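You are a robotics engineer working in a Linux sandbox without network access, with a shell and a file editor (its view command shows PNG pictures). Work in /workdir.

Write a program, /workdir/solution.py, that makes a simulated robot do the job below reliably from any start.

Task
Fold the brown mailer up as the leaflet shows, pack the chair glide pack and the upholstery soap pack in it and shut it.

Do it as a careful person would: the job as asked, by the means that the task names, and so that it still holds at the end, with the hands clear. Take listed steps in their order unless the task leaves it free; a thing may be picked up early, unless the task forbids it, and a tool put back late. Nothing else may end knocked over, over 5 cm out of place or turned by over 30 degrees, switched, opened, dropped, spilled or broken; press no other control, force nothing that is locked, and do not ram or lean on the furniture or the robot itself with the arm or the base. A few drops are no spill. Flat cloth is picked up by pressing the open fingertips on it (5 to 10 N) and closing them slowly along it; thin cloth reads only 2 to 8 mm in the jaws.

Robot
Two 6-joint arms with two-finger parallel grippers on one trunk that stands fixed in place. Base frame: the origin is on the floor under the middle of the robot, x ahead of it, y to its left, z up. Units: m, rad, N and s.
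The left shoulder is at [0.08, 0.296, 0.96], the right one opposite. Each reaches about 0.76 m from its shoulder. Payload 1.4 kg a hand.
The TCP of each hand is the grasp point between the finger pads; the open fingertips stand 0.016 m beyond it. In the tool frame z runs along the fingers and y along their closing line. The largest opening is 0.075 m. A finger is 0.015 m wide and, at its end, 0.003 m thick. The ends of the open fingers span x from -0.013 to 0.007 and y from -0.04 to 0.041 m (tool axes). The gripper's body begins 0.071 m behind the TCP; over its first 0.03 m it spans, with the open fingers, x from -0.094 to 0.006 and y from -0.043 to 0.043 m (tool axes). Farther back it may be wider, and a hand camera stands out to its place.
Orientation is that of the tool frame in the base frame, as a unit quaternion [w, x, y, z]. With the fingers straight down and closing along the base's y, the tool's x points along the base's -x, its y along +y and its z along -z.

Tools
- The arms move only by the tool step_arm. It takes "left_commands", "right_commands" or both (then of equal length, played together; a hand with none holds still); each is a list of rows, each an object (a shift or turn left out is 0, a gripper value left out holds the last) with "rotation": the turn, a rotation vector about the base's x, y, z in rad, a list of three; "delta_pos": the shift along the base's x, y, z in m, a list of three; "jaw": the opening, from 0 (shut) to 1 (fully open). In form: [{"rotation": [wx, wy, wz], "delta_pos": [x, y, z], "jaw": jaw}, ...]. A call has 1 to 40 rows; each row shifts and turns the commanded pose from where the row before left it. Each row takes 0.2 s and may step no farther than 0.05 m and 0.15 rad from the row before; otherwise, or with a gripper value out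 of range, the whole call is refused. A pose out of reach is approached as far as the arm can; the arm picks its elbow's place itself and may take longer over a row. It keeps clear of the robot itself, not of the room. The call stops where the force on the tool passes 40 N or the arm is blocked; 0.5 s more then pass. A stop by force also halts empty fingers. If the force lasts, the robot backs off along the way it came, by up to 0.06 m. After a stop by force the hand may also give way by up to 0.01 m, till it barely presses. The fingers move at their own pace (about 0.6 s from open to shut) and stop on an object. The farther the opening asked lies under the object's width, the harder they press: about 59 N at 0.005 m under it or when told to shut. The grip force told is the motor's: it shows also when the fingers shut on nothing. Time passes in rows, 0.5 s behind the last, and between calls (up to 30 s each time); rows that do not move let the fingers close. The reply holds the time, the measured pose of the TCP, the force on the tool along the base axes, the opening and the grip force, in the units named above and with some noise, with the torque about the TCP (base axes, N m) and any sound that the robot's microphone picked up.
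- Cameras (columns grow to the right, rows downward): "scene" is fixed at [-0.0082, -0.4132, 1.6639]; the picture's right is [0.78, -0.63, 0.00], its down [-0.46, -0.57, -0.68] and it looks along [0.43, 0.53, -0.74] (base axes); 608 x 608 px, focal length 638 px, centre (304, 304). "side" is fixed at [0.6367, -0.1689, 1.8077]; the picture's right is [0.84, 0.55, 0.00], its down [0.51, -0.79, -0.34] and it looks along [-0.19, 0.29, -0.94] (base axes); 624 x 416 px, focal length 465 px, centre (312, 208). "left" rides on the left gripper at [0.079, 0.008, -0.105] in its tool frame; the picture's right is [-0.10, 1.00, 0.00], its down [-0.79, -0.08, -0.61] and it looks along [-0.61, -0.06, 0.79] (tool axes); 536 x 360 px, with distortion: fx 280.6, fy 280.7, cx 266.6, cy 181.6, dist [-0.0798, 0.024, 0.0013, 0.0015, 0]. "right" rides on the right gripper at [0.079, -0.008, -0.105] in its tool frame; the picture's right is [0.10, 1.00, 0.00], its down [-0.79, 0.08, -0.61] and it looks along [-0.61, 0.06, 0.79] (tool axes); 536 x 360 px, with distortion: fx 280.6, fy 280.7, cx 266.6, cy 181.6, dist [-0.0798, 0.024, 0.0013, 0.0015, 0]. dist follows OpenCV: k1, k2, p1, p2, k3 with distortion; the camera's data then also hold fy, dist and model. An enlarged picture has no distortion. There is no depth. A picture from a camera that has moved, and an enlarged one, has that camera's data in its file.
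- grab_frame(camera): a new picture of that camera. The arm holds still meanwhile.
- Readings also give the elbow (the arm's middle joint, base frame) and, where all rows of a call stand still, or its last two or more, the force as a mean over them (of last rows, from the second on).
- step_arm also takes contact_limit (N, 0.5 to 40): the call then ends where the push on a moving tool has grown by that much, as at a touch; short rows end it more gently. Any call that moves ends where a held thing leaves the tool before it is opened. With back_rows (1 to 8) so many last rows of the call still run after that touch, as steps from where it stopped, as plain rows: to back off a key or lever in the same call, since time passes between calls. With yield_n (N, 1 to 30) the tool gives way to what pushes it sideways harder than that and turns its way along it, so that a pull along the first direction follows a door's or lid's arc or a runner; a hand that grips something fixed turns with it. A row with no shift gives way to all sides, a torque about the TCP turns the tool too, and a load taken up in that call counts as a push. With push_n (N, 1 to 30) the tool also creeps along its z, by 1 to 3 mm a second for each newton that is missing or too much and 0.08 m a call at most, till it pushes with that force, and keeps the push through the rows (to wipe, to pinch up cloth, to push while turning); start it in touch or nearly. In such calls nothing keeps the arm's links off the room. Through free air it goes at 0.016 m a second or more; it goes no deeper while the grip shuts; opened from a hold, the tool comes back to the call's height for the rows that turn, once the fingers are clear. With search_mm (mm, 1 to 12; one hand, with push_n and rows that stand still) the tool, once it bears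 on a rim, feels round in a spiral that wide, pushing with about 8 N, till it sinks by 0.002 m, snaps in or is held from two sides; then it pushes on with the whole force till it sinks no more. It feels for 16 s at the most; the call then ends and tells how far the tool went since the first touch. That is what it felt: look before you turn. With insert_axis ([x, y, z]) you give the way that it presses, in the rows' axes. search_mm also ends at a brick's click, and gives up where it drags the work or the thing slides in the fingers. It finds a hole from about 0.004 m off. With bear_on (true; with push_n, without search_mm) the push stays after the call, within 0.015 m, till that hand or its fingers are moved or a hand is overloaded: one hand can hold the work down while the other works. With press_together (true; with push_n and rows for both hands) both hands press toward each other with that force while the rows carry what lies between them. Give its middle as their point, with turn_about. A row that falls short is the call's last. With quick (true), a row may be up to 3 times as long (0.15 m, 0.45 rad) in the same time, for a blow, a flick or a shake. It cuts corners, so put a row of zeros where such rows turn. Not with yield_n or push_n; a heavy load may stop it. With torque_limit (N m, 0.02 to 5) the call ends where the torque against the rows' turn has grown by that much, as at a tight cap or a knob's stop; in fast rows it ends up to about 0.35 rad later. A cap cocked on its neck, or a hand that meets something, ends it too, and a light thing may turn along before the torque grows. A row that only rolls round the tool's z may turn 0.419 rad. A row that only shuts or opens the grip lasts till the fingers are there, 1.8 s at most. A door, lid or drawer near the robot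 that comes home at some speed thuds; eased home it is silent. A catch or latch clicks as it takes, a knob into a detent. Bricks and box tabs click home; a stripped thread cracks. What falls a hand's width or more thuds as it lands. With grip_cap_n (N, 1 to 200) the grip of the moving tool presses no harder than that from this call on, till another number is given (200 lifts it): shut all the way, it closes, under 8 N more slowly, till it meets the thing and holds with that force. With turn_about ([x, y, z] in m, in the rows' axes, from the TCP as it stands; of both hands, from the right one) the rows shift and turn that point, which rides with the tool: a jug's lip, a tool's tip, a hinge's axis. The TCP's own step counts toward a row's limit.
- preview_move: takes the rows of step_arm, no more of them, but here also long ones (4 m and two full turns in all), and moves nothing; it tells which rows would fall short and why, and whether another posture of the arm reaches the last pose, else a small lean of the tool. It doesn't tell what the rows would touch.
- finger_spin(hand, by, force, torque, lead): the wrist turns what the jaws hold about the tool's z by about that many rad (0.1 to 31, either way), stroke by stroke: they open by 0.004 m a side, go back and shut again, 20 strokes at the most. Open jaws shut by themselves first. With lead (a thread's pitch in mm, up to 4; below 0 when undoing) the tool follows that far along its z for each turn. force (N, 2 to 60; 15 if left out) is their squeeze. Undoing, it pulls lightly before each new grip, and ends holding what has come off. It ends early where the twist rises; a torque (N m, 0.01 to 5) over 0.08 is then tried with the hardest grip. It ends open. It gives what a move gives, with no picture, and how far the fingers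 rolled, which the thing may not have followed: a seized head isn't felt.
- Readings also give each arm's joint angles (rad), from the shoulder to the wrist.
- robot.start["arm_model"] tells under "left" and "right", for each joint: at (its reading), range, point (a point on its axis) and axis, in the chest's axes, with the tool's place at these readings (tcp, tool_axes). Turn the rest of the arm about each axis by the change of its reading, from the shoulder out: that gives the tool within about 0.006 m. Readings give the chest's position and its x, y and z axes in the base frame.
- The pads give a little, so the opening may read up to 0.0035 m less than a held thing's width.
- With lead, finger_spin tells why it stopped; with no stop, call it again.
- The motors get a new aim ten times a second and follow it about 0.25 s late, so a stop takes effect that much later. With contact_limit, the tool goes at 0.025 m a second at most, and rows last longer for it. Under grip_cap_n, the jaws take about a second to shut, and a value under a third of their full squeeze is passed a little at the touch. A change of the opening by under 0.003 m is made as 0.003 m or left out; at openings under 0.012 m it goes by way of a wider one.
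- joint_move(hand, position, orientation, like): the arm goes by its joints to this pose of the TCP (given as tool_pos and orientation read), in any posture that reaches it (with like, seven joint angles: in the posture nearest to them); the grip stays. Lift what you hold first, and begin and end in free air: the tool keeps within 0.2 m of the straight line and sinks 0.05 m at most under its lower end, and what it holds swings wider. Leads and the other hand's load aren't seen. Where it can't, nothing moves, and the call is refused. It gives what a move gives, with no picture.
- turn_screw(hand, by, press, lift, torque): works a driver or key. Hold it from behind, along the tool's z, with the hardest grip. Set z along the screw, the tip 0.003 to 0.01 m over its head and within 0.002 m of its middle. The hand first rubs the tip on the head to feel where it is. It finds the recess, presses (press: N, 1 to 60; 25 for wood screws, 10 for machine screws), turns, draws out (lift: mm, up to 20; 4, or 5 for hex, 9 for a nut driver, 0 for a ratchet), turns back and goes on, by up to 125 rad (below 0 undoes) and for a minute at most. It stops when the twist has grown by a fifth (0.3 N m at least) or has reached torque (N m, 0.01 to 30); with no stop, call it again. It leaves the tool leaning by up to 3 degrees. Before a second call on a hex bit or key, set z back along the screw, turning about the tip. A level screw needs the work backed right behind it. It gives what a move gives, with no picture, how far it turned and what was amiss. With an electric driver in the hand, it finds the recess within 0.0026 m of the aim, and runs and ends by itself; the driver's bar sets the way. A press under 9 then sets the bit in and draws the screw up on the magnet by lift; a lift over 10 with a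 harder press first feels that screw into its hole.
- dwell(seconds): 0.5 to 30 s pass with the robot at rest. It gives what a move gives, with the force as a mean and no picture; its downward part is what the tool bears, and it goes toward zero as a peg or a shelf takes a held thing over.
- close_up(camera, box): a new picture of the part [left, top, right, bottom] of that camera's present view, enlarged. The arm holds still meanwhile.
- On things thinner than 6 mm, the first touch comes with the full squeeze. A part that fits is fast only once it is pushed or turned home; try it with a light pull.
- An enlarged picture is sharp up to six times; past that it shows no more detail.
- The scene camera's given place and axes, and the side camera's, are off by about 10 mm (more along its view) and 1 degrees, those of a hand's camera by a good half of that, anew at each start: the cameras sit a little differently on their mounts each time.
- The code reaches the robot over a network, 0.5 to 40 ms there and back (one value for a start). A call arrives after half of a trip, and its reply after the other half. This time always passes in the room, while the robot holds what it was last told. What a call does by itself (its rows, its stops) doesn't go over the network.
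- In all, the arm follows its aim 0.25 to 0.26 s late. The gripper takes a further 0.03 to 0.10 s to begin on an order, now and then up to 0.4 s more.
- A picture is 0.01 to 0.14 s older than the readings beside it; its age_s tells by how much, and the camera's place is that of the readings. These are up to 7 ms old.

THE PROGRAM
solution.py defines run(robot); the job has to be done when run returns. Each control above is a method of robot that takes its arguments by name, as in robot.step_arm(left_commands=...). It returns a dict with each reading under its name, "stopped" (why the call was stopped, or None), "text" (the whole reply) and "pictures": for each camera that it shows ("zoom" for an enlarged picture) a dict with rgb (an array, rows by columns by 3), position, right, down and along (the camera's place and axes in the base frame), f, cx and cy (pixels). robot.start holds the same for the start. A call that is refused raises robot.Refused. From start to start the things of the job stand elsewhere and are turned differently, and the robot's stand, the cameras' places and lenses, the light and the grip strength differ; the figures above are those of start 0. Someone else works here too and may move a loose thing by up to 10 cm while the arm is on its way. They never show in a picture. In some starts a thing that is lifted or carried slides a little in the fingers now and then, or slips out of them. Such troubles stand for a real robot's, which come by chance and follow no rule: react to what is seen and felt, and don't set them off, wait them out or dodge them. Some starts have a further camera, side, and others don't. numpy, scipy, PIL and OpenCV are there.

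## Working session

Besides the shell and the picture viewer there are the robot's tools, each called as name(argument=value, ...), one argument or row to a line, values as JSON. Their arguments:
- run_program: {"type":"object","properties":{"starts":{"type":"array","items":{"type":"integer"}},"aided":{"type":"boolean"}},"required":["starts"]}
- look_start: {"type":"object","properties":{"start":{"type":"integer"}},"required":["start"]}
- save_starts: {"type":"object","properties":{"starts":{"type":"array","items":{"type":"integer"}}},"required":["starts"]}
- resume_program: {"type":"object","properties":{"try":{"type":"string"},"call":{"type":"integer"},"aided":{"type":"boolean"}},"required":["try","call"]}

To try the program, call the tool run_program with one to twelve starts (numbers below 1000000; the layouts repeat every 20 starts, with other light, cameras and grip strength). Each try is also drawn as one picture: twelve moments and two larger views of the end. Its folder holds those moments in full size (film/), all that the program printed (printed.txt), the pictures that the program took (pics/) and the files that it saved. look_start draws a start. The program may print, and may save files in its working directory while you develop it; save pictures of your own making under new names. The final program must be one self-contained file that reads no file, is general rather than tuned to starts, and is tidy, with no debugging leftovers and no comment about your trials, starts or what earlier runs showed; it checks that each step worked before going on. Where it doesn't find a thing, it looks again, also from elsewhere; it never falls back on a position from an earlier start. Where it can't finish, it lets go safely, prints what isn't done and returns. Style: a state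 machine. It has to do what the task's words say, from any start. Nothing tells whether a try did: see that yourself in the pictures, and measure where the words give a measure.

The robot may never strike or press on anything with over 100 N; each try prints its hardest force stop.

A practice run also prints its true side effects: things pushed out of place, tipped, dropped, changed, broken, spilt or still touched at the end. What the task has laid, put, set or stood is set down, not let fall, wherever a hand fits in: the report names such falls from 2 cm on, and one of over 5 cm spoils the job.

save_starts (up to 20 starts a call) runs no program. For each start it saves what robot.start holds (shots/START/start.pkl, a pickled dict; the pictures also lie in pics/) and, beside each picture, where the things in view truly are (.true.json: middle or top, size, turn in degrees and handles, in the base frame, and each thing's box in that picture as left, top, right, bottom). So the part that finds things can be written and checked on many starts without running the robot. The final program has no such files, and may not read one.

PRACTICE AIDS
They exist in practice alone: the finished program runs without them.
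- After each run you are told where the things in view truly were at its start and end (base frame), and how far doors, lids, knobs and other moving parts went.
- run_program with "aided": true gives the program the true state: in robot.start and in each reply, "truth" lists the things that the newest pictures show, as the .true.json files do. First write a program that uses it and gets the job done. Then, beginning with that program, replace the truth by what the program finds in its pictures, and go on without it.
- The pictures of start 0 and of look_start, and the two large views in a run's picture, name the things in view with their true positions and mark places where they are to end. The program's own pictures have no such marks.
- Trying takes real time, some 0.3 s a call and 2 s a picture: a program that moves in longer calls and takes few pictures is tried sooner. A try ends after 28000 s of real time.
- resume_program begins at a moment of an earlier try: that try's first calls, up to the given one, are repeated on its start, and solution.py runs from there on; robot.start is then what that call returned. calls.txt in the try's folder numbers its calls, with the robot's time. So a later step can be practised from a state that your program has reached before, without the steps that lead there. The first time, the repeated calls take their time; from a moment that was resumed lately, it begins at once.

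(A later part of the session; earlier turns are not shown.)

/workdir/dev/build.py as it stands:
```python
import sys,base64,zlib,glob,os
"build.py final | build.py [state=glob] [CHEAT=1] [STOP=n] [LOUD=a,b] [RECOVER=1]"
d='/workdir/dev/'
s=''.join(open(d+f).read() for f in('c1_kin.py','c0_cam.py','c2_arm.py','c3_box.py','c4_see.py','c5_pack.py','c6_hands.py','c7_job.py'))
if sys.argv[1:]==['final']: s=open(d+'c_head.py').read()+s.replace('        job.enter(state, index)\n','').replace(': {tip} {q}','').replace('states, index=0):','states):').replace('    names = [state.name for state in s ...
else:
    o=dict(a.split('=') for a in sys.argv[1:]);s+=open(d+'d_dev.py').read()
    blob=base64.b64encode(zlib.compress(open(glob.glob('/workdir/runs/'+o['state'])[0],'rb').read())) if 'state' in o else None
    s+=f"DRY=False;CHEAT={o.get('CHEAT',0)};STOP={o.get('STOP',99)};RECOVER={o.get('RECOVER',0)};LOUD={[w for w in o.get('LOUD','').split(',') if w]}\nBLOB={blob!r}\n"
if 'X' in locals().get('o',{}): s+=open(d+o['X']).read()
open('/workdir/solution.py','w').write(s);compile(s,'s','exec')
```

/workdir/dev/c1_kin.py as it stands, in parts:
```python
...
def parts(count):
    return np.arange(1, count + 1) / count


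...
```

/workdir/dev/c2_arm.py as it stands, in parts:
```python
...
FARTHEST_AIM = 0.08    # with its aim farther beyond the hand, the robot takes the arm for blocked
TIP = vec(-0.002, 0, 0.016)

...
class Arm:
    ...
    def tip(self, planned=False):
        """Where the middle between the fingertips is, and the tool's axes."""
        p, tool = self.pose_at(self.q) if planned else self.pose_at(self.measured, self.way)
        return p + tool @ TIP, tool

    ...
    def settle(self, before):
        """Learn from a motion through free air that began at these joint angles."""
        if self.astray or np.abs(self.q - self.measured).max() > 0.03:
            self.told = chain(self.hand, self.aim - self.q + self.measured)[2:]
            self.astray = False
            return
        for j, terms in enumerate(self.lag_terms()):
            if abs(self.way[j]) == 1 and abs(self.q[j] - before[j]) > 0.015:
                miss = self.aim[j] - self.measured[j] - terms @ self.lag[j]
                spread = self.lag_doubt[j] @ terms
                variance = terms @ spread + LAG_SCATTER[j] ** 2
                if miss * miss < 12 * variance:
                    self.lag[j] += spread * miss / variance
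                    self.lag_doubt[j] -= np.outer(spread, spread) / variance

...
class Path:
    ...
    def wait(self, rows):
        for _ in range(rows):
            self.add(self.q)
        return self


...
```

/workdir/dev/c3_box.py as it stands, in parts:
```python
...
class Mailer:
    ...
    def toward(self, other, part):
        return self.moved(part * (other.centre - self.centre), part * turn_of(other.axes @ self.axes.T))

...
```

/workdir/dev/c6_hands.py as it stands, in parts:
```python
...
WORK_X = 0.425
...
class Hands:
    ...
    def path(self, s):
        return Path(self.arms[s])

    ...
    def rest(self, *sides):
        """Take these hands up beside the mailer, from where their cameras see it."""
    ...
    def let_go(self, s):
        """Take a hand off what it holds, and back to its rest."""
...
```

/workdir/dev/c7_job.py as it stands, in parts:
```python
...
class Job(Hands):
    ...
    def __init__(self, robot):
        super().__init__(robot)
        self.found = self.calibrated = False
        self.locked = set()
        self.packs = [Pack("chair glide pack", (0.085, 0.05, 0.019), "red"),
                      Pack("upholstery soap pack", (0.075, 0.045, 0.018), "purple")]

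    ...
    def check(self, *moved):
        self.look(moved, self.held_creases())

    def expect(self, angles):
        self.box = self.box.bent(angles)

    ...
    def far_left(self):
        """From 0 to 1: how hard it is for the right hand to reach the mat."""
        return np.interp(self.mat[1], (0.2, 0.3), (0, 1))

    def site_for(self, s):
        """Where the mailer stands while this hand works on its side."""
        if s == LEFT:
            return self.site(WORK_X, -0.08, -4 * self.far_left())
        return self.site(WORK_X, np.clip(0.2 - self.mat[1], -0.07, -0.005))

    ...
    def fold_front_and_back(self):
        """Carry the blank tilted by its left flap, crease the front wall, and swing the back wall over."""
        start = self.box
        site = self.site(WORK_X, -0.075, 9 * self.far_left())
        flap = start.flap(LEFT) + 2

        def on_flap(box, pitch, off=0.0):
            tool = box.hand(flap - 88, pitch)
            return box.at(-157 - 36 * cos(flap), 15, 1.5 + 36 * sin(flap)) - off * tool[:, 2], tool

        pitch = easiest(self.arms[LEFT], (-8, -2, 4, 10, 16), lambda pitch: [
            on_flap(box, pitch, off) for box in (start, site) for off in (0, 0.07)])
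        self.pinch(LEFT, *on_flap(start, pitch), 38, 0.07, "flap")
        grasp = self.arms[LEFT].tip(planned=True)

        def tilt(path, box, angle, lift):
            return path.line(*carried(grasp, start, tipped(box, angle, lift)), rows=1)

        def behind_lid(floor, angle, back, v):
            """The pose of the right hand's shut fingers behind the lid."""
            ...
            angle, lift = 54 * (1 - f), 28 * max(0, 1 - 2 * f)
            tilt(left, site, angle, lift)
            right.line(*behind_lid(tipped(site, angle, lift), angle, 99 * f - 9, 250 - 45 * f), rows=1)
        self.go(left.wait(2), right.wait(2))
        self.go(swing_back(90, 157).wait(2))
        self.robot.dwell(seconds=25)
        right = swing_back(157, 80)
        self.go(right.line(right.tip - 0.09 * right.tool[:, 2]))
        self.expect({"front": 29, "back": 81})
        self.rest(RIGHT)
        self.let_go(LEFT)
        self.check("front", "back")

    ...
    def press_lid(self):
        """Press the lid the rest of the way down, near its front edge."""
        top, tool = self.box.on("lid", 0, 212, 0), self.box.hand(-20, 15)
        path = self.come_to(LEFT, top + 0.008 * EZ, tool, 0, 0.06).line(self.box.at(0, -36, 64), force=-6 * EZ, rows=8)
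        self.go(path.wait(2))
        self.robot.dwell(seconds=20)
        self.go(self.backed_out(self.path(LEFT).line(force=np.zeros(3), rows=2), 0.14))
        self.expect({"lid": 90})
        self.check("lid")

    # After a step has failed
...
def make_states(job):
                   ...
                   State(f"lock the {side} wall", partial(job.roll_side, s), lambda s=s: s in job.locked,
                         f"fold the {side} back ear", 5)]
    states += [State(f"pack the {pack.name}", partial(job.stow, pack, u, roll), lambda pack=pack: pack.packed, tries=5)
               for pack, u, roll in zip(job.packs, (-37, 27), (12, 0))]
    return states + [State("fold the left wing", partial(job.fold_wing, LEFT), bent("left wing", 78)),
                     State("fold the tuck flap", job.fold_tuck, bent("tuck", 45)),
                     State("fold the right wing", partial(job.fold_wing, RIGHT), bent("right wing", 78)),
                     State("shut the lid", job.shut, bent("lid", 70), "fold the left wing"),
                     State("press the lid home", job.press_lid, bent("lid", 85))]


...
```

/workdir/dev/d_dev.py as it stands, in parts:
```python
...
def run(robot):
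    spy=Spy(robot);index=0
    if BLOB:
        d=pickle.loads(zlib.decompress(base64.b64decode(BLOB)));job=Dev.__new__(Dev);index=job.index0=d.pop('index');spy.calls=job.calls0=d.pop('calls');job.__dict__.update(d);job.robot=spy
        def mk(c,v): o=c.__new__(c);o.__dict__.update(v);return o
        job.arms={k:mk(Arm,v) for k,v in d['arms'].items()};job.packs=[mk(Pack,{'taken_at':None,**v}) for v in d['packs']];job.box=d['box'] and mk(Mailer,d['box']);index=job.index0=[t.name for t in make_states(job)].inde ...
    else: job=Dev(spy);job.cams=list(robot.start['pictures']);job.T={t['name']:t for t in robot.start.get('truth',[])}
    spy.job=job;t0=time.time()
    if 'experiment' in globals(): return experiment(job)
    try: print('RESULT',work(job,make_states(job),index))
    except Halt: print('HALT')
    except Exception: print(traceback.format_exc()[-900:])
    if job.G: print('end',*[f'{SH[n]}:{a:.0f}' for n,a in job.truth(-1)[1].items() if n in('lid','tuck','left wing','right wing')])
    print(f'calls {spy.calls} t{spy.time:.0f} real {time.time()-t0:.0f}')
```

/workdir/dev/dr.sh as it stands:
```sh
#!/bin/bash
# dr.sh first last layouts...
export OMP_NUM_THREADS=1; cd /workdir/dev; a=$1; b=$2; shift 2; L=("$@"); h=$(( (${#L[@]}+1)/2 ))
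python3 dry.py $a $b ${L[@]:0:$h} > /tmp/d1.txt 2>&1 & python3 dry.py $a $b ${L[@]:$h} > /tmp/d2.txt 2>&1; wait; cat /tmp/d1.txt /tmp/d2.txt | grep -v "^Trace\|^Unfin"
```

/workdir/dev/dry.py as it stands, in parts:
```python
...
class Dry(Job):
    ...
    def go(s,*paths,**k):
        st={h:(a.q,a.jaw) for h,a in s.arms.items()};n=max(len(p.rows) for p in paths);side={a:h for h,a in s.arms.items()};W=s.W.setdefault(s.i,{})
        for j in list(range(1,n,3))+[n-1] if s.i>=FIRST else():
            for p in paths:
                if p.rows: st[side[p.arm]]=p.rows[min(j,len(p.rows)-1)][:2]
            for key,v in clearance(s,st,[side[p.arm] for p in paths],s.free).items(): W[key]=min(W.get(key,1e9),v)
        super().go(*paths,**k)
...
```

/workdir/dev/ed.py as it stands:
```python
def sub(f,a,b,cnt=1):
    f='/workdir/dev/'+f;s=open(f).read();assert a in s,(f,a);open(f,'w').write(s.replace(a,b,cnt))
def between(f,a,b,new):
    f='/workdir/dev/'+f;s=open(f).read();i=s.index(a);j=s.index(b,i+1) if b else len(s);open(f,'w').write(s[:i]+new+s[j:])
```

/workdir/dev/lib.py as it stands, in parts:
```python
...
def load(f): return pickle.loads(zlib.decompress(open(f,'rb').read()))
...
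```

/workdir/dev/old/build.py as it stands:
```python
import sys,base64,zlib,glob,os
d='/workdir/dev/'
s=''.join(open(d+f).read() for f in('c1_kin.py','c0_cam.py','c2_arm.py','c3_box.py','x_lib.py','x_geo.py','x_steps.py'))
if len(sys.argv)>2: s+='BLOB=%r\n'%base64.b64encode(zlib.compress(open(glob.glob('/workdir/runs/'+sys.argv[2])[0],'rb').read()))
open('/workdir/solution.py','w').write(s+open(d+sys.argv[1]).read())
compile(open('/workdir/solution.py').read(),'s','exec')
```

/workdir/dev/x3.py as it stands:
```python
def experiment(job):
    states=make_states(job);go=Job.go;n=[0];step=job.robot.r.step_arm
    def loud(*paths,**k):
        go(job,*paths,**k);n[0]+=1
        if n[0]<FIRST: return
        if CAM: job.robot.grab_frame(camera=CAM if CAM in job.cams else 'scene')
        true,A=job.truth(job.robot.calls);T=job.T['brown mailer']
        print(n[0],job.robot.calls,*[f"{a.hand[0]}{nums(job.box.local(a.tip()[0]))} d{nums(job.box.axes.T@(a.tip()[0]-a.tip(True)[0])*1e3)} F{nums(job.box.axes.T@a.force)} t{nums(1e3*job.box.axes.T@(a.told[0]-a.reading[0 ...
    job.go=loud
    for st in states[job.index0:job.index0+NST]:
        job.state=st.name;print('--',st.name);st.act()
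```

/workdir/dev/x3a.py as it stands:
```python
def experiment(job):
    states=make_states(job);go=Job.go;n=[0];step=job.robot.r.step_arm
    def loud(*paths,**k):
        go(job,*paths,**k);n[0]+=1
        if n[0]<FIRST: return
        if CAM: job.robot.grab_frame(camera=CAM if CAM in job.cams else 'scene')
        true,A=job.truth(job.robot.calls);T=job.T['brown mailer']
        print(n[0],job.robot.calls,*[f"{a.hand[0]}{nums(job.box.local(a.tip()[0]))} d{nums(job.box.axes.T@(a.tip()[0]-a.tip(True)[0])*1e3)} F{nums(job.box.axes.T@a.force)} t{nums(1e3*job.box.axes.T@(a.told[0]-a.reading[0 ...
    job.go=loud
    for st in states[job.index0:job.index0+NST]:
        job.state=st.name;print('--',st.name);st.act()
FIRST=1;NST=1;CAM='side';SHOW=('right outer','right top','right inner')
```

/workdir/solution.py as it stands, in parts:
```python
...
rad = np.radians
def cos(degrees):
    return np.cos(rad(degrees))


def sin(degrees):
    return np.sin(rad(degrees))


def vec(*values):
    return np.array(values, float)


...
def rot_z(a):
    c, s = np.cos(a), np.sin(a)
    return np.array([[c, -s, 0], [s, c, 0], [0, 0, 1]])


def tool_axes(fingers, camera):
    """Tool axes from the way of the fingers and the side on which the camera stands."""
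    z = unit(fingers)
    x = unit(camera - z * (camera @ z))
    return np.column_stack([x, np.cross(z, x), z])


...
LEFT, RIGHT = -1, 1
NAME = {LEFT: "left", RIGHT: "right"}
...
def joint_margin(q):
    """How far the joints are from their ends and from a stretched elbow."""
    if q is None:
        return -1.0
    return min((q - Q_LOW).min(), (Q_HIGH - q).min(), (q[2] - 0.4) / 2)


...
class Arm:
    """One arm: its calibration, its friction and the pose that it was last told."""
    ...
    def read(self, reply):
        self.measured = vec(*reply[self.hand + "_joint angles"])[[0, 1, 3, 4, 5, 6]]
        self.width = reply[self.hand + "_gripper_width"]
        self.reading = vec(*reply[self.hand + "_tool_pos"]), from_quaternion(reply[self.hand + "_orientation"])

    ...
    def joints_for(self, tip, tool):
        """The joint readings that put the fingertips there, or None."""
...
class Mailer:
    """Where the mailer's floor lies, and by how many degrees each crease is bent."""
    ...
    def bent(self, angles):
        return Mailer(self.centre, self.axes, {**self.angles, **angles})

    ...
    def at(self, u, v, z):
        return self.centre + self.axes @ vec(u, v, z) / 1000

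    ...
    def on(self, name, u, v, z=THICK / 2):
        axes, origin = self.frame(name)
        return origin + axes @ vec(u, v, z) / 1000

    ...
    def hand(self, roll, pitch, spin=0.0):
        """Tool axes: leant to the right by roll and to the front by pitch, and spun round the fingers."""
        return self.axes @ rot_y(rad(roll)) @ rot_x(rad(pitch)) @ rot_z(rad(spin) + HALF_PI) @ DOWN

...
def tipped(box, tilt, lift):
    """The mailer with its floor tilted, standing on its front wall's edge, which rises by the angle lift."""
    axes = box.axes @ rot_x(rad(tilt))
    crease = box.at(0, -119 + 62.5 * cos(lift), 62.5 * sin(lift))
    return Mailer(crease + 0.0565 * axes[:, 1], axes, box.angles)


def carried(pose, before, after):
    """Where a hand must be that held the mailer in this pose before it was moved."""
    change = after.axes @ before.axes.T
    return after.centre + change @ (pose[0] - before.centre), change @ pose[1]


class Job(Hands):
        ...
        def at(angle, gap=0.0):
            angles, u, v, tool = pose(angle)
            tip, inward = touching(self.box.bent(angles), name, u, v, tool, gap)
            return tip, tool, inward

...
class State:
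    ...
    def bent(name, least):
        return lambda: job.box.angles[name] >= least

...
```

```bash
cd /workdir/dev; cat x3.py > x3a.py; echo "FIRST=1;NST=1;CAM='side';SHOW=('front','back','lid','left outer','left top')" >> x3a.py; python3 build.py state='111_start53/106.state' X=x3a.py
```

```text
(no output)
```

resume_program(
  try="111_start53",
  call=106,
  aided=true,
)

```text
start 53: the program ran to its end; ended at 377 s after 38 calls; force stops 0; side effects: none; picture: runs/112_start53/film.png
truly, at the start (base frame, m): brown mailer middle [0.3, 0.205, 0.741], turned -87.0 degrees; chair glide pack middle [0.518, -0.265, 0.749], turned 146.0 degrees; brown mailer inside top [0.304, 0.205, 0.743], turned -87.0 degrees; upholstery soap pack middle [0.525, -0.076, 0.749], turned 61.0 degrees; brown mailer back wall middle [0.388, 0.21, 0.741], turned to -0.0 degrees (shut 90.0, open 0.0); brown mailer right back ear middle [0.393, 0.095, 0.741], turned to 0.0 degrees (shut 90.0, open 0.0); brown mailer right outer wall middle [0.307, 0.08, 0.741], turned to -0.0 degrees (shut 90.0, open 0.0); brown mailer lid middle [0.474, 0.214, 0.741], turned to -0.0 degrees (shut 90.0, open 0.0); brown mailer left back ear middle [0.38, 0.324, 0.741], turned to 0.0 degrees (shut 90.0, open 0.0); brown mailer front wall middle [0.212, 0.2, 0.741], turned to 0.0 degrees (shut 90.0, open 0.0); brown mailer left outer wall middle [0.293, 0.329, 0.741], turned to -0.0 degrees (shut 90.0, open 0.0); brown mailer right wall top middle [0.309, 0.045, 0.741], turned to 0.0 degrees (shut 90.0, open 0.0); brown mailer right lid wing middle [0.48, 0.109, 0.741], turned to 0.0 degrees (shut 90.0, open 0.0); brown mailer right front ear middle [0.22, 0.085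, 0.741], turned to -0.0 degrees (shut 90.0, open 0.0); brown mailer left lid wing middle [0.468, 0.32, 0.741], turned to 0.0 degrees (shut 90.0, open 0.0); brown mailer left wall top middle [0.291, 0.364, 0.741], turned to 0.0 degrees (shut 90.0, open 0.0)
truly, at the end (base frame, m): brown mailer middle [0.41, 0.126, 0.742], turned -94.0 degrees; chair glide pack middle [0.518, -0.265, 0.749], turned 146.0 degrees; brown mailer inside top [0.414, 0.125, 0.743], turned -94.0 degrees; upholstery soap pack middle [0.525, -0.076, 0.749], turned 61.0 degrees; brown mailer right inner wall middle [0.396, -0.055, 0.77], turned to 4.1 degrees (shut 90.0, open 0.0); brown mailer left inner wall middle [0.424, 0.302, 0.773], turned to 1.4 degrees (shut 90.0, open 0.0); brown mailer right lid wing middle [0.48, 0.015, 0.858], turned to 1.4 degrees (shut 90.0, open 0.0); brown mailer left lid wing middle [0.497, 0.225, 0.858], turned to 0.0 degrees (shut 90.0, open 0.0); brown mailer right wall top middle [0.398, -0.033, 0.744], turned to 44.4 degrees (shut 90.0, open 0.0); brown mailer left wall top middle [0.422, 0.284, 0.744], turned to 55.2 degrees (shut 90.0, open 0.0); brown mailer right back ear middle [0.464, 0.006, 0.771], turned to -1.2 degrees (shut 90.0, open 0.0); brown mailer right outer wall middle [0.4, 0.001, 0.742], turned to 0.2 degrees (shut 90.0, open 0.0); brown mailer left outer wall middle [0.42, 0.25, 0.742], turned to -0.0 degrees (shut 90.0, open 0.0); brown mailer left back ear middle [0.482, 0.235, 0.771], turned to -1.2 degrees (shut 90.0, open 0.0); brown mailer left front ear middle [0.336, 0.247, 0.756], turned to 1.2 degrees (shut 90.0, open 0.0); brown mailer right front ear middle [0.319, 0.017, 0.756], turned to 1.1 degrees (shut 90.0, open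 0.0)
truly, parts that move: brown mailer back wall turns from 90 (shut) to 0 (open) degrees: -0 at the start, -0.4 to 140 on the way, 80.3 at the end; brown mailer right back ear turns from 90 (shut) to 0 (open) degrees: 0 at the start, -8 to 0 on the way, -1.2 at the end; brown mailer right outer wall turns from 90 (shut) to 0 (open) degrees: -0 at the start, -0 to 0.7 on the way, 0.2 at the end; brown mailer lid turns from 90 (shut) to 0 (open) degrees: -0 at the start, -0 to 9.2 on the way, 1.5 at the end; brown mailer left back ear turns from 90 (shut) to 0 (open) degrees: 0 at the start, -8 to 0.1 on the way, -1.2 at the end; brown mailer front wall turns from 90 (shut) to 0 (open) degrees: 0 at the start, 0 to 53.3 on the way, 28.8 at the end; brown mailer left outer wall turns from 90 (shut) to 0 (open) degrees: -0 at the start, -0.3 to 6.8 on the way, -0 at the end; brown mailer right wall top turns from 90 (shut) to 0 (open) degrees: 0 at the start, 0 to 44.7 on the way, 44.4 at the end
-- fold the front and back walls
1 108 l(-214,26,90) d(1,1,1) F(0,0,0) t(-1,-1,-3) w38 r(193,-19,135) d(0,-0,0) F(0,0,0) t(1,1,4) w0 lo=1 lt=56 (0,1) 0 z2
2 110 l(-177,16,32) d(1,1,1) F(0,0,0) t(4,-5,-6) w2 r(193,-20,135) d(0,-0,0) F(0,0,0) t(0,1,4) w0 lo=-0 lt=54 (0,1) 0 z2
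  pinch 2.2 (1,1,1)
3 112 l(-177,-23,92) d(1,-5,-2) F(0,0,0) t(2,4,7) w2 r(176,-91,135) d(0,-0,0) F(0,0,0) t(0,1,4) w0 lo=0 lt=55 (-2,-20) 29 z2
4 114 l(-176,-22,92) d(1,-4,-1) F(0,0,0) t(2,4,7) w2 r(62,-96,79) d(0,1,2) F(0,0,0) t(-6,4,-4) w0 F=2 B=-0 lo=-0 lt=55 (-2,-20) 29 z100
5 116 l(-176,-22,92) d(2,-4,-2) F(0,0,0) t(2,4,7) w2 r(47,-88,27) d(3,1,1) F(0,0,0) t(-8,3,-4) w0 F=2 B=-0 lo=-0 lt=55 (-2,-20) 29 z100
6 118 l(-178,-25,72) d(0,-4,2) F(0,0,0) t(-0,4,3) w2 r(45,-81,6) d(10,4,3) F(0,0,-8) t(8,-18,-32) w0 F=38 B=-0 lo=-0 lt=56 (-2,-17) 39 z92
7 120 l(-178,-44,78) d(-0,-3,2) F(0,0,0) t(-0,3,3) w2 r(46,-82,5) d(11,3,2) F(0,0,-8) t(8,-18,-32) w0 F=53 B=-0 lo=-0 lt=55 (-2,-27) 54 z118
8 123 l(-180,-47,103) d(-2,0,-2) F(0,0,0) t(-4,4,8) w2 r(71,-103,110) d(-3,-0,0) F(0,0,0) t(7,-2,5) w0 F=32 B=-0 lo=2 lt=55 (-6,-30) 53 z139
9 125 l(-180,-48,103) d(-2,-1,-3) F(0,0,0) t(-4,4,8) w2 r(139,130,302) d(2,3,9) F(0,0,0) t(-0,-2,-13) w0 F=32 B=-0 L=-0 lo=2 lt=55 (-6,-30) 53 z139
10 127 l(-180,-47,104) d(-2,-0,-2) F(0,0,0) t(-4,4,7) w2 r(53,145,231) d(1,-5,-16) F(0,0,0) t(-2,6,6) w0 F=32 B=-0 L=-0 lo=2 lt=55 (-6,-30) 53 z139
11 129 l(-181,14,34) d(-3,-1,3) F(0,0,0) t(4,-2,-8) w2 r(56,64,142) d(4,-5,-8) F(0,0,0) t(-5,7,18) w0 B=90 L=9 lo=0 lt=56 (-9,-22) 3 z33
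12 131 l(-180,14,34) d(-3,-1,3) F(0,0,0) t(3,-2,-9) w2 r(41,-21,66) d(-11,20,17) F(0,0,0) t(14,-23,-25) w0 F=29 B=137 L=6 lo=-0 lt=55 (-7,-19) 3 z24
13 134 l(-179,14,35) d(-1,-1,4) F(0,0,0) t(2,-2,-9) w2 r(125,71,179) d(-4,-3,-9) F(0,0,0) t(7,-1,16) w0 B=80 L=2 lo=-0 lt=55 (-5,-14) 4 z32
14 136 l(-179,15,35) d(-1,-0,4) F(0,0,0) t(1,-2,-9) w2 r(193,-24,125) d(-2,-4,-10) F(0,0,0) t(0,7,21) w0 lo=-0 lt=55 (-5,-14) 4 z32
15 138 l(-179,15,35) d(-1,-0,4) F(0,0,0) t(1,-2,-9) w2 r(194,-25,125) d(-1,-5,-10) F(0,0,0) t(0,8,21) w0 lo=-0 lt=55 (-5,-14) 4 z32
16 140 l(-227,36,102) d(-1,8,-3) F(0,0,0) t(-3,-11,-3) w32 r(194,-25,126) d(-1,-5,-9) F(0,0,0) t(0,8,20) w0 lo=-0 lt=55 (-5,-14) 0 z32
17 142 l(-195,-21,134) d(-0,-1,-1) F(0,0,0) t(0,-0,5) w0 r(193,-25,126) d(-2,-5,-9) F(0,0,0) t(0,8,20) w0 lo=-0 lt=55 (-5,-14) 0 z32
  look33 494/542 moved(-4,-15)y-3.4 F=31 B=78 li=-1 | err(1,-1)y-0.4 ri:4
```

```bash
cd /workdir/runs; cat 112_start53/printed.txt | cut -c1-250
```

```text
-- fold the front and back walls
1 108 l(-214,26,90) d(1,1,1) F(0,0,0) t(-1,-1,-3) w38 r(193,-19,135) d(0,-0,0) F(0,0,0) t(1,1,4) w0 lo=1 lt=56 (0,1) 0 z2
2 110 l(-177,16,32) d(1,1,1) F(0,0,0) t(4,-5,-6) w2 r(193,-20,135) d(0,-0,0) F(0,0,0) t(0,1,4) w0 lo=-0 lt=54 (0,1) 0 z2
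  pinch 2.2 (1,1,1)
3 112 l(-177,-23,92) d(1,-5,-2) F(0,0,0) t(2,4,7) w2 r(176,-91,135) d(0,-0,0) F(0,0,0) t(0,1,4) w0 lo=0 lt=55 (-2,-20) 29 z2
4 114 l(-176,-22,92) d(1,-4,-1) F(0,0,0) t(2,4,7) w2 r(62,-96,79) d(0,1,2) F(0,0,0) t(-6,4,-4) w0 F=2 B=-0 lo=-0 lt=55 (-2,-20) 29 z100
5 116 l(-176,-22,92) d(2,-4,-2) F(0,0,0) t(2,4,7) w2 r(47,-88,27) d(3,1,1) F(0,0,0) t(-8,3,-4) w0 F=2 B=-0 lo=-0 lt=55 (-2,-20) 29 z100
6 118 l(-178,-25,72) d(0,-4,2) F(0,0,0) t(-0,4,3) w2 r(45,-81,6) d(10,4,3) F(0,0,-8) t(8,-18,-32) w0 F=38 B=-0 lo=-0 lt=56 (-2,-17) 39 z92
7 120 l(-178,-44,78) d(-0,-3,2) F(0,0,0) t(-0,3,3) w2 r(46,-82,5) d(11,3,2) F(0,0,-8) t(8,-18,-32) w0 F=53 B=-0 lo=-0 lt=55 (-2,-27) 54 z118
8 123 l(-180,-47,103) d(-2,0,-2) F(0,0,0) t(-4,4,8) w2 r(71,-103,110) d(-3,-0,0) F(0,0,0) t(7,-2,5) w0 F=32 B=-0 lo=2 lt=55 (-6,-30) 53 z139
9 125 l(-180,-48,103) d(-2,-1,-3) F(0,0,0) t(-4,4,8) w2 r(139,130,302) d(2,3,9) F(0,0,0) t(-0,-2,-13) w0 F=32 B=-0 L=-0 lo=2 lt=55 (-6,-30) 53 z139
10 127 l(-180,-47,104) d(-2,-0,-2) F(0,0,0) t(-4,4,7) w2 r(53,145,231) d(1,-5,-16) F(0,0,0) t(-2,6,6) w0 F=32 B=-0 L=-0 lo=2 lt=55 (-6,-30) 53 z139
11 129 l(-181,14,34) d(-3,-1,3) F(0,0,0) t(4,-2,-8) w2 r(56,64,142) d(4,-5,-8) F(0,0,0) t(-5,7,18) w0 B=90 L=9 lo=0 lt=56 (-9,-22) 3 z33
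12 131 l(-180,14,34) d(-3,-1,3) F(0,0,0) t(3,-2,-9) w2 r(41,-21,66) d(-11,20,17) F(0,0,0) t(14,-23,-25) w0 F=29 B=137 L=6 lo=-0 lt=55 (-7,-19) 3 z24
13 134 l(-179,14,35) d(-1,-1,4) F(0,0,0) t(2,-2,-9) w2 r(125,71,179) d(-4,-3,-9) F(0,0,0) t(7,-1,16) w0 B=80 L=2 lo=-0 lt=55 (-5,-14) 4 z32
14 136 l(-179,15,35) d(-1,-0,4) F(0,0,0) t(1,-2,-9) w2 r(193,-24,125) d(-2,-4,-10) F(0,0,0) t(0,7,21) w0 lo=-0 lt=55 (-5,-14) 4 z32
15 138 l(-179,15,35) d(-1,-0,4) F(0,0,0) t(1,-2,-9) w2 r(194,-25,125) d(-1,-5,-10) F(0,0,0) t(0,8,21) w0 lo=-0 lt=55 (-5,-14) 4 z32
16 140 l(-227,36,102) d(-1,8,-3) F(0,0,0) t(-3,-11,-3) w32 r(194,-25,126) d(-1,-5,-9) F(0,0,0) t(0,8,20) w0 lo=-0 lt=55 (-5,-14) 0 z32
17 142 l(-195,-21,134) d(-0,-1,-1) F(0,0,0) t(0,-0,5) w0 r(193,-25,126) d(-2,-5,-9) F(0,0,0) t(0,8,20) w0 lo=-0 lt=55 (-5,-14) 0 z32
  look33 494/542 moved(-4,-15)y-3.4 F=31 B=78 li=-1 | err(1,-1)y-0.4 ri:4
```

```bash
cd /workdir/dev; python3 build.py; cat > /tmp/t.py <<'E'
import pickle,numpy as np
exec(open('/workdir/solution.py').read())
st=pickle.load(open('/workdir/shots/0/start.pkl','rb'))
A={s:Arm(NAME[s],st) for s in (LEFT,RIGHT)}
def behind_lid(site,floor, angle, back, v):
    steep = angle + back
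    rise, swing = np.interp(steep, (100, 150), (28, 42)), np.interp(steep, (55, 155), (15, 20))
    roll = np.interp(steep, (55, 155), (20, 70))
    tool = site.axes @ tool_axes(vec(-cos(rise) * cos(swing), cos(rise) * sin(swing), -sin(rise)),vec(0, -cos(roll), -sin(roll)))
    return floor.bent({"back": back}).on("lid", 52, v, np.interp(steep, (55, 120, 155), (-14, -7, -3))), tool
for my in (.1,.15,.2,.25,.3):
  for X in (.425,.41):
    o=[]
    for t in (0,4,8,12,16,20):
        site=Mailer(vec(X,my-.075,.74),rot_z(-rad(90+t)));J=[]
        for f in (0,.25,.5,.75,1):
            a,l=54*(1-f),28*max(0,1-2*f);q=A[RIGHT].joints_for(*behind_lid(site,tipped(site,a,l),a,99*f-9,250-45*f));J.append(0 if q is None else q[2])
        flap=55;best=-9
        for pitch in (-8,-2,4,10,16):
            tool=site.hand(flap-88,pitch);g=site.at(-157-36*cos(flap),15,1.5+36*sin(flap)),tool
            m=min([joint_margin(A[LEFT].joints_for(*carried(g,site,tipped(site,a,l)))) for a,l in((0,0),(30,30),(55,0),(54,28))]+[joint_margin(A[LEFT].joints_for(g[0]-.09*tool[:,2],tool))])
            if m>best: best,bp=m,pitch
        o.append(f'{t}:{min(J):.2f}/{best:.2f}({bp})')
    print(my,X,*o)
E
python3 /tmp/t.py
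```

```text
0.1 0.425 0:0.86/0.27(-2) 4:1.07/0.29(-2) 8:1.24/0.36(4) 12:1.38/0.38(10) 16:1.50/0.38(10) 20:1.62/0.43(16)
0.1 0.41 0:1.02/0.25(-8) 4:1.19/0.30(-2) 8:1.34/0.30(4) 12:1.47/0.33(4) 16:1.59/0.43(10) 20:1.70/0.41(16)
0.15 0.425 0:0.77/0.30(-2) 4:1.00/0.33(4) 8:1.18/0.35(10) 12:1.32/0.39(10) 16:1.46/0.42(16) 20:1.57/0.37(16)
0.15 0.41 0:0.94/0.26(-2) 4:1.13/0.27(4) 8:1.29/0.33(4) 12:1.42/0.40(10) 16:1.54/0.41(16) 20:1.65/0.36(16)
0.2 0.425 0:0.53/0.33(4) 4:0.86/0.36(10) 8:1.06/0.39(16) 12:1.23/0.35(16) 16:1.37/0.31(16) 20:1.49/0.23(16)
0.2 0.41 0:0.78/0.28(4) 4:1.01/0.31(10) 8:1.18/0.40(10) 12:1.33/0.33(16) 16:1.46/0.29(16) 20:1.57/0.26(16)
0.25 0.425 0:0.00/0.41(10) 4:0.57/0.32(16) 8:0.87/0.28(16) 12:1.07/0.25(16) 16:1.23/0.19(16) 20:1.36/0.04(16)
0.25 0.41 0:0.38/0.37(10) 4:0.80/0.35(10) 8:1.02/0.26(16) 12:1.19/0.24(16) 16:1.33/0.22(16) 20:1.45/0.12(16)
0.3 0.425 0:0.00/0.26(16) 4:0.00/0.24(16) 8:0.50/0.22(16) 12:0.83/0.11(16) 16:1.03/-0.06(16) 20:1.19/-1.00(-8)
0.3 0.41 0:0.00/0.28(10) 4:0.00/0.22(16) 8:0.75/0.21(16) 12:0.97/0.16(16) 16:1.14/0.04(16) 20:1.28/-0.17(16)
```

```bash
cd /workdir/dev; python3 - <<'E'
from ed import *
sub('c2_arm.py','''        if self.astray or np.abs(self.q - self.measured).max() > 0.03:
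''','''        if self.q[2] < STRETCHED:
            return
        missed_by = np.linalg.norm(self.tip()[0] - self.tip(planned=True)[0])
        if self.astray or missed_by > 0.008 or np.abs(self.q - self.measured).max() > 0.03:
''')
sub('c2_arm.py','TIP = vec(-0.002, 0, 0.016)','STRETCHED = 0.7        # with its elbow straighter than this, an arm does not follow its commands exactly\nTIP = vec(-0.002, 0, 0.016)')
sub('c7_job.py','''        site = self.site(WORK_X, -0.075, 9 * self.far_left())
''','''        site = self.site(WORK_X - 0.015, -0.075, np.interp(self.mat[1], (0.17, 0.3), (0, 10)))
        goal = self.site_for(LEFT)
''')
sub('c7_job.py','for box in (start, site) for off in (0, 0.07)])','for box in (start, site, goal) for off in (0, 0.07)])')
sub('c7_job.py','''        self.expect({"front": 29, "back": 81})
        self.rest(RIGHT)
''','''        self.box = goal.bent({"front": 29, "back": 81})
        self.rest(RIGHT)
        left = self.path(LEFT)
        for f in parts(8):
            tilt(left, site.toward(goal, f), 0, 0)
        self.go(left.wait(1))
''')
E
python3 build.py; ./dr.sh 8 10 113 117 110 107 103 101 122 123 | cut -c1-400
```

```text
1 13 [0.434 0.198] 368 s  | 
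1 17 [0.434 0.294] 366 s  | 
1 10 [0.486 0.294] 370 s  | 
1 7 [0.534 0.15 ] 365 s  | 
1 3 [0.382 0.098] 374 s  | 
1 1 [0.482 0.246] 368 s  | 
1 22 [0.534 0.098] 366 s  | 
1 23 [0.534 0.22 ] 370 s  | 
```

```bash
cd /workdir/dev; python3 - <<'E'
from ed import *
sub('c7_job.py','''        self.box = goal.bent({"front": 29, "back": 81})
        self.rest(RIGHT)
''','''        self.rest(RIGHT)
''')
sub('c7_job.py','''        self.go(left.wait(1))
        self.let_go(LEFT)''','''        self.go(left.wait(1))
        self.box = goal.bent({"front": 29, "back": 81})
        self.let_go(LEFT)''')
sub('c7_job.py','''        self.expect({"lid": 90})
        self.check("lid")''','''        self.expect({"lid": 90})
        self.check("lid")
        self.pressed = True''')
sub('c7_job.py','self.found = self.calibrated = False','self.found = self.calibrated = self.pressed = False')
sub('c7_job.py','job.press_lid, bent("lid", 85))','job.press_lid, lambda: job.pressed and job.box.angles["lid"] >= 84)')
sub('d_dev.py',"job.robot=spy\n","job.robot=spy;job.__dict__.setdefault('pressed',False)\n")
E
tail -22 ../runs/103_start41/printed.txt | cut -c1-200; grep -A3 "left wing call" ../runs/103_start{42,60}/printed.txt | cut -c1-200; grep -l "look32 LOST" ../runs/103*/printed.txt; cat lk.py; cat c4_see.py
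```

```text
  pack [ 0.64  -0.201] 126 fit0.66 32 err(-5,4,0) y-4
  pack [ 0.646 -0.2  ] 130 fit0.81 32 err(-7,-1,0) y-1
  inside True fit0.94 (26,-4,12) y90  true(24,2,12) y90
  look61 541/620 moved(1,-0)y0.1  | err(-0,2)y-0.2 
[21] fold the left wing call 287 t871
  pinch 8.8 (-2,-1,0)
  look62 299/344 moved(10,-2)y-0.7  | err(3,-3)y-0.9 
  look63 324/385 moved(1,0)y-0.5 lw=87 | err(3,-3)y-0.5 lw:89
[22] fold the tuck flap call 301 t919
  look64 574/641 moved(-3,4)y0.8  | err(-1,1)y0.4 
  pinch 8.8 (1,2,1)
  look65 288/330 moved(0,-3)y-0.1  | err(-2,-2)y0.0 tilt1 
  pinch 2.1 (1,2,1)
  look66 290/323 moved(-4,-1)y0.3 T=58 | err(-2,-2)y0.4 tilt1 
[23] fold the right wing call 320 t985
  look67 307/339 moved(-0,-2)y-0.3 rw=94 | err(-2,-2)y0.1 tilt1 rw:93
[24] shut the lid call 328 t1020
  look68 581/653 moved(1,2)y-0.4  | err(-1,-0)y-0.3 
  look69 552/612 moved(0,-0)y-0.1 L=86 | err(-0,-0)y-0.4 
RESULT []
end L:88 T:92 rw:93 lw:89
calls 371 t1116 real 1309
../runs/103_start42/printed.txt:[21] fold the left wing call 280 t840
../runs/103_start42/printed.txt-  pinch 8.9 (0,-2,-2)
../runs/103_start42/printed.txt-  look61 237/319 moved(2,2)y-0.7 lw=-10 | err(2,-0)y-0.2 tilt1 lw:0
../runs/103_start42/printed.txt-  look62 255/348 moved(6,1)y-0.8 lw=-0 | err(4,0)y-0.0 tilt1 lw:84
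../runs/103_start42/printed.txt:[21] fold the left wing call 293 t889
../runs/103_start42/printed.txt-  look63 284/365 moved(1,0)y-0.1 lw=98 | err(3,0)y-0.1 tilt1 lw:94
../runs/103_start42/printed.txt-[22] fold the tuck flap call 301 t926
../runs/103_start42/printed.txt-  look64 491/584 moved(-3,1)y0.5  | err(-0,2)y0.4 
--
../runs/103_start60/printed.txt:[21] fold the left wing call 303 t897
../runs/103_start60/printed.txt-  pinch 8.6 (0,1,3)
../runs/103_start60/printed.txt-  look64 270/319 moved(12,5)y-1.9  | err(2,-2)y-0.2 tilt1 
../runs/103_start60/printed.txt-  look65 261/307 moved(3,0)y-0.2 lw=48 | err(2,-2)y-0.4 lw:43
../runs/103_start60/printed.txt:[21] fold the left wing call 317 t946
../runs/103_start60/printed.txt-  look66 313/367 moved(-0,1)y-0.4 L=-2 lw=91 | err(2,-2)y0.2 lw:87
../runs/103_start60/printed.txt-[22] fold the tuck flap call 325 t979
../runs/103_start60/printed.txt-  look67 523/623 moved(-2,2)y0.3  | err(-0,0)y0.5 
../runs/103_start47/printed.txt
from lib import *
"lk.py run n.. : draw looks: expected red, fitted green"
ims=[]
for a in sys.argv[2:]:
    d=load(glob.glob(f'/workdir/runs/{sys.argv[1]}*/{int(a):03d}.look')[0]);V=[View(*r) for r in d['raw']];exp=mk(Mailer,d['box'])
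    t0=time.time();got=fit_mailer(exp,V,d['moved'],d['fixed']);t=time.time()-t0
    true=d['true'] and mk(Mailer,d['true']).bent({**(got or exp).angles,**d['A']})
    print(a,d['state'],d['moved'],'%.1fs'%t,got and (edge_support(got,V),true and true.local(got.centre)[:2]),'true supp',true and edge_support(true,V))
    print('   ',*[f'{n}:{exp.angles[n]:.0f}>{got.angles[n] if got else 0:.0f}'+(f"({d['A'][n]:.0f})" if n in d['A'] else '') for n in CREASES])
    ims+=[draw(v,r[0],[exp,got or true]) for v,r in zip(V,d['raw'])]
sheet(ims,2)
# ------------------------------------------------------- finding the mailer

PLAN_STEP = 0.004
PLAN = np.stack(np.meshgrid(np.arange(-0.05, 0.95, PLAN_STEP), np.arange(-0.45, 0.8, PLAN_STEP), indexing="ij"), -1)
MAT_SIZE = vec(0.42, 0.49)
STENCIL_ORIGIN = vec(230, 125)


def make_rim():
    """Points along every panel's outline, with the way out of the panel and the panel's number."""
    rim = []
    for number, name in enumerate(PANELS):
        outline = PANELS[name][3]
        if cv2.contourArea(outline.astype(np.float32), True) < 0:
            outline = outline[::-1]
        for loop in [outline] + (list(np.array(SLOTS)) if name == "base" else []):
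            for a, b in zip(loop, np.roll(loop, -1, 0)):
                count = int(np.linalg.norm(b - a) / 4)
                out = unit(b - a)[::-1] * (1, -1)
                rim += [(*(a + (b - a) * (k + 0.5) / count), *out, number) for k in range(count)]
    rim = np.array(rim)
    return rim[:, :2], rim[:, 2:4], rim[:, 4].astype(int)


def make_stencil():
    """The flat blank drawn at a millimetre a pixel, each panel with its number."""
    stencil = np.full((420, 460), -1, np.int32)
    for number, panel in enumerate(PANELS.values()):
        cv2.fillPoly(stencil, [np.round(panel[3] + STENCIL_ORIGIN).astype(np.int32)], number)
    for slot in SLOTS:
        cv2.fillPoly(stencil, [np.round(slot + STENCIL_ORIGIN).astype(np.int32)], -1)
    return stencil


def carried_by(crease, name):
    return name is not None and (name == crease or carried_by(crease, PANELS[name][0]))


RIM, RIM_OUT, RIM_PANEL = make_rim()
STENCIL = make_stencil()
OUTLINE = np.array([(*point, 0) for point, out in zip(RIM, RIM_OUT)
                    if STENCIL[tuple(np.round(point + 3 * out + STENCIL_ORIGIN).astype(int)[::-1].clip(0, (419, 459)))] < 0])
CARRIES = np.array([[carried_by(crease, name) for crease in CREASES] for name in PANELS])


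def from_above(view, image, height):
    """The image as it lies on a level plane."""
    points = np.dstack([PLAN, np.full(PLAN.shape[:2], height)])
    return sample(image * view.free, view.pixels(points)) * (view.depths(points) > 0.05)


def find_blank(view, height):
    """The flat blank that best fits the brown in this view."""
    brown = from_above(view, 2 * view.card - 1, height).astype(np.float32)
    best = -np.inf, None
    for yaw in rad(np.arange(0, 360, 6)):
        shape = np.zeros((161, 161), np.float32)
        for polygon in Mailer(np.zeros(3), rot_z(yaw)).polygons():
            cv2.fillPoly(shape, [np.round(polygon[:, 1::-1] / PLAN_STEP + 80).astype(np.int32)], 1)
        fit = cv2.filter2D(brown, -1, shape / shape.sum(), borderType=cv2.BORDER_CONSTANT)
        if fit.max() > best[0]:
            best = fit.max(), Mailer(vec(*PLAN.reshape(-1, 2)[fit.argmax()], height), rot_z(yaw))
    return best[1]


def find_mat(views, blank):
    """The middle of the dark mat on which the blank lies."""
    votes = np.zeros(PLAN.shape[:2], np.float32)
    for view in views:
        card = view.light[(view.card > 0.9) & (view.free > 0)]
        if len(card) > 500:
            dark = np.clip((0.7 - view.light / np.median(card)) * 5, -1, 1)
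            votes += from_above(view, dark * (view.card < 0.05), blank.centre[2])
    x, y = np.meshgrid(*[np.arange(-75, 76) * PLAN_STEP] * 2, indexing="ij")
    beyond = np.maximum(np.abs(x) - MAT_SIZE[0] / 2, np.abs(y) - MAT_SIZE[1] / 2)
    border = -np.sign(beyond) * (np.abs(beyond) < 0.03) * (x > -MAT_SIZE[0] / 2)
    score = cv2.filter2D(np.tanh(votes), -1, border.astype(np.float32), borderType=cv2.BORDER_CONSTANT)
    score[(np.abs(PLAN - blank.centre[:2]) > MAT_SIZE / 2).any(-1)] = -np.inf
    return vec(*PLAN.reshape(-1, 2)[score.argmax()], blank.centre[2])


def card_depths(view, frames, pixels, own):
    """How far away each pixel's ray first meets a panel other than its own."""
    rays = view.rays(pixels)
    nearest = np.full(len(rays), np.inf)
    for number, (axes, origin) in enumerate(frames):
        eye, ways = (view.place - origin) @ axes, rays @ axes
        depth = np.clip((THICK / 2000 - eye[2]) / (ways[:, 2] + 1e-9), -5, 5)
        spots = np.clip((eye[:2] + ways[:, :2] * depth[:, None]) * 1000 + STENCIL_ORIGIN + 0.5, 0, (459, 419))
        hit = (STENCIL[spots[:, 1].astype(int), spots[:, 0].astype(int)] == number) & (depth > 0) & (own != number)
        nearest[hit] = np.minimum(nearest[hit], depth[hit])
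    return nearest


class Edges:
    """The edges of the mailer that a view should show: against the room, or against other card."""

    def __init__(self, view, box, panels=np.ones(len(PANELS), bool)):
        frames = [box.frame(name) for name in PANELS]
        rim, rim_out, panel = (part[panels[RIM_PANEL]] for part in (RIM, RIM_OUT, RIM_PANEL))
        axes = np.array([frame[0] for frame in frames])[panel]
        origins = np.array([frame[1] for frame in frames])[panel]
        facing = ((view.place - origins) * axes[..., 2]).sum(1)
        points = origins + np.einsum("nij,nj->ni", axes, np.c_[rim, THICK * (facing > 0)]) / 1000
        out = np.einsum("nij,nj->ni", axes[..., :2], rim_out)
        pixels, depth = view.pixels(points), view.depths(points)
        along = view.pixels(points + 1e-4 * np.cross(out, axes[..., 2])) - pixels
        normals = along[:, ::-1] * (1, -1) / (np.linalg.norm(along, axis=1)[:, None] + 1e-12)
        normals *= np.sign(((view.pixels(points + 1e-4 * out) - pixels) * normals).sum(1))[:, None]
        behind = card_depths(view, frames, pixels + 3 * normals, panel)
        before = card_depths(view, frames, pixels - 2 * normals, panel)
        keep = (np.abs(facing) > 0.12 * depth) & (depth > 0.04) & (sample(view.free, pixels) > 0.99)
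        keep &= (behind > depth + 0.015) & (before > depth - 0.004)
        self.view, self.points, self.pixels, self.normals = view, points[keep], pixels[keep], normals[keep]
        self.panel, self.outer = panel[keep], np.isinf(behind[keep])

        # How far each edge moves across itself in the picture when its point moves in the room.
        aside = (self.normals * (self.pixels - view.middle)).sum(1)[:, None]
        pull = (view.f * self.normals @ view.axes[:, :2].T - aside * view.axes[:, 2]) / depth[keep, None]
        hinges = [(np.cross(frames[n][0] @ PANELS[name][2], frames[n][0][:, 2]),
                   frames[n][1] + frames[n][0] @ PANELS[name][1] / 1000) for n, name in enumerate(PANELS) if n]
        by_crease = np.array([np.cross(self.points - point, pull) @ axis for axis, point in hinges]).T
        self.by_box = np.c_[pull, np.cross(self.points - box.centre, pull), rad(by_crease) * CARRIES[self.panel]]
        self.by_camera = -np.cross(self.points - view.place, pull)

    def seek(self, reach):
        """The offset to the best edge in the picture within reach of each point, and whether there is one."""
        view, rows = self.view, np.arange(len(self.pixels))
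        steps = np.arange(-np.ceil(reach.max(initial=2)) - 1.5, np.ceil(reach.max(initial=2)) + 1.6, 0.5)
        line = self.pixels[:, None] + steps[:, None] * self.normals[:, None]
        card, tint, light, free = (sample(image, line) for image in (view.card, view.tint, view.light, view.free))

        def drop(profile):
            return profile[:, :-4] - profile[:, 4:]

        outer = np.where(reach[:, None] > 3.5, drop(card) / 0.2, drop(tint) / 4)
        inner = np.abs(drop(np.log(light + 1))) / 0.05 * (np.minimum(card[:, :-4], card[:, 4:]) > 0.3)
        strength = np.where(self.outer[:, None], outer, inner) * (np.minimum(free[:, :-4], free[:, 4:]) > 0.99)
        steps = steps[2:-2]
        near = np.exp(-0.5 * (steps / reach[:, None]) ** 2) * (np.abs(steps) <= reach[:, None])
        best = np.clip((strength * near ** (reach[:, None] > 3.5) * (near > 0)).argmax(1), 1, len(steps) - 2)
        for _ in range(2):
            best = np.clip(best + np.sign(strength[rows, best + 1] - strength[rows, best - 1]).astype(int)
                           * (np.maximum(strength[rows, best + 1], strength[rows, best - 1]) > strength[rows, best]),
                           1, len(steps) - 2)
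        a, b, c = (strength[rows, best + k] for k in (-1, 0, 1))
        found = (b > 1) & (b >= a) & (b >= c) & (a != 0) & (c != 0)
        return steps[best] + 0.25 * np.clip((a - c) / (a - 2 * b + c - 1e-9), -2, 2), found


def fit_edges(box, views, doubts, camera_doubt):
    """Bring the mailer's edges onto those in the views; each column of doubts is a way in which it may be off."""
    size = len(doubts)
    prior = block_diag(doubts, camera_doubt * np.diag(np.repeat([view.unsteady for view in views], 3)))
    total = np.zeros(prior.shape[1])
    for shrink in (1, 0.7, 0.5, 0.3, 0.2, 0.1, 0.05, 0, 0):
        slopes, offsets, weights, scales = [], [], [], []
        for n, view in enumerate(views):
            edges = Edges(view, box)
            slope = np.zeros((len(edges.pixels), len(prior)))
            slope[:, :size], slope[:, size + 3 * n:size + 3 * n + 3] = edges.by_box, edges.by_camera
            slopes.append(slope @ prior)
            reach = np.clip(2 * shrink * np.linalg.norm(slopes[-1], axis=1), 2.5, 30)
            offset, found = edges.seek(reach)
            offsets.append(offset)
            weights.append(found * np.where(edges.outer, 1.0, 0.4 * (reach < 12)))
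            scales.append(reach / 4)
        slope, offset, weight, scale = (np.concatenate(part) for part in (slopes, offsets, weights, scales))
        step = np.zeros(len(total))
        for _ in range(5):
            trust = 0.15 * weight / (scale ** 2 + (offset - slope @ step) ** 2)
            step = np.linalg.solve(slope.T @ (slope * trust[:, None]) + np.eye(len(total)),
                                   slope.T @ (trust * offset) - total)
        total += step
        step = prior @ step
        box = box.moved(step[:3], step[3:6])
        box = box.bent({name: box.angles[name] + change for name, change in zip(CREASES, step[6:])})
        for n, view in enumerate(views):
            view.axes = turn(step[size + 3 * n:size + 3 * n + 3]) @ view.axes
    return box


def edge_support(box, views):
    """How many of the outer edge points lie on an edge in the views, and how many there are."""
    met = count = 0
    for view in views:
        edges = Edges(view, box)
        offset, found = edges.seek(np.full(len(edges.pixels), 3.0))
        met += (found & (np.abs(offset) < 2) & edges.outer).sum()
        count += edges.outer.sum()
    return met, count


def brown_score(views):
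    """A function that tells how well a mailer covers the brown in the views."""
    evidence = [view.evidence(view.card) for view in views]

    def score(box):
        polygons = box.polygons()
        return sum(view.overlap(seen, polygons) for view, seen in zip(views, evidence))

    return score


def fit_outline(box, score, loose, reach):
    """Slide the mailer and bend its loose creases till it covers the brown."""
    def changed(values):
        bends = {name: box.angles[name] + change for name, change in zip(loose, values[3:])}
        return box.moved(vec(*values[:2], 0), EZ * values[2]).bent(bends)

    steps = np.r_[reach, reach, 5 * reach, np.full(len(loose), 12)]
    return changed(climb(lambda values: score(changed(values)) - 30 * np.log1p((values / steps) ** 2).sum(),
                         0 * steps, steps, 3)[0])


def find_nearby(box, views):
    """The mailer, bent as it was, at the place nearby where it best covers the brown."""
    score, shifts = brown_score(views), np.arange(-0.12, 0.13, 0.03)
    places = [box.moved(vec(x, y, 0), rad(yaw) * EZ) for x, y, yaw in product(shifts, shifts, range(-45, 46, 15))]
    return fit_outline(max(places, key=score), score, [], 0.015)


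def blank_in_view(blank, view):
    """The flat blank as this one view places it, or None."""
    blank = fit_outline(blank, brown_score([view]), [], 0.024)
    doubts = np.eye(6 + len(CREASES), 6) * np.repeat([0.012, 0.06], 3)
    blank = fit_edges(fit_edges(blank, [view], doubts, 0), [view], doubts, 0)
    met, count = edge_support(blank, [view])
    return blank if met > max(100, 0.7 * count) else None


def best_angle(box, views, score, name):
    """The angle of one crease that agrees best with the brown and with the edges in the views."""
    carried = CARRIES[:, CREASES.index(name)]

    def agreement(angle):
        bent = box.bent({name: angle})
        total = score(bent) / 10 - 1.5 * np.log1p(((angle - box.angles[name]) / 10) ** 2)
        for view in views:
            edges = Edges(view, bent, carried)
            offset, found = edges.seek(np.full(len(edges.pixels), 3.0))
            total += (found * np.exp(-(offset / 2.5) ** 2) - 0.4).sum()
        return total

    return max(box.angles[name] % 4 + np.arange(-4, 124, 4), key=agreement)


def doubts_about(fixed, scale):
    """The ways in which a mailer that is roughly in place may be off."""
    doubts = np.diag(np.r_[0.004 * scale, 0.004 * scale, 0.0005, 0.003, 0.003, 0.03 * scale,
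                           [3.0 * scale * (name not in fixed) for name in CREASES]])
    for side in NAME.values():
        top, inner = (6 + CREASES.index(f"{side} {part}") for part in ("top", "inner"))
        doubts[[top, inner], inner] = vec(-5, 5) * doubts[inner, inner]
    return doubts


def fit_mailer(box, views, moved, fixed):
    """The mailer as the views show it, starting from what is expected, or None."""
    score, fits = brown_score(views), []
    free = [name for name in CREASES if name not in fixed and "inner" not in name]
    for loose, reach in (([name for name in free if name in moved or name == "back"], 0.006), (free, 0.024)):
        found = fit_edges(fit_outline(box, score, loose, reach), views, doubts_about(fixed, 1), 0.004)
        for name in moved:
            found = found.bent({name: best_angle(found, views, score, name)})
        found = fit_edges(found, views, doubts_about(fixed, 0.6), 0.002)
        met, count = edge_support(found, views)
        fits.append((met / max(count, 60), Mailer(vec(*found.centre[:2], box.centre[2]), rot_z(found.yaw), found.angles)))
        if fits[-1][0] > 0.8:
            break
    support, found = max(fits, key=lambda fit: fit[0])
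    return found if support > 0.62 else None
```

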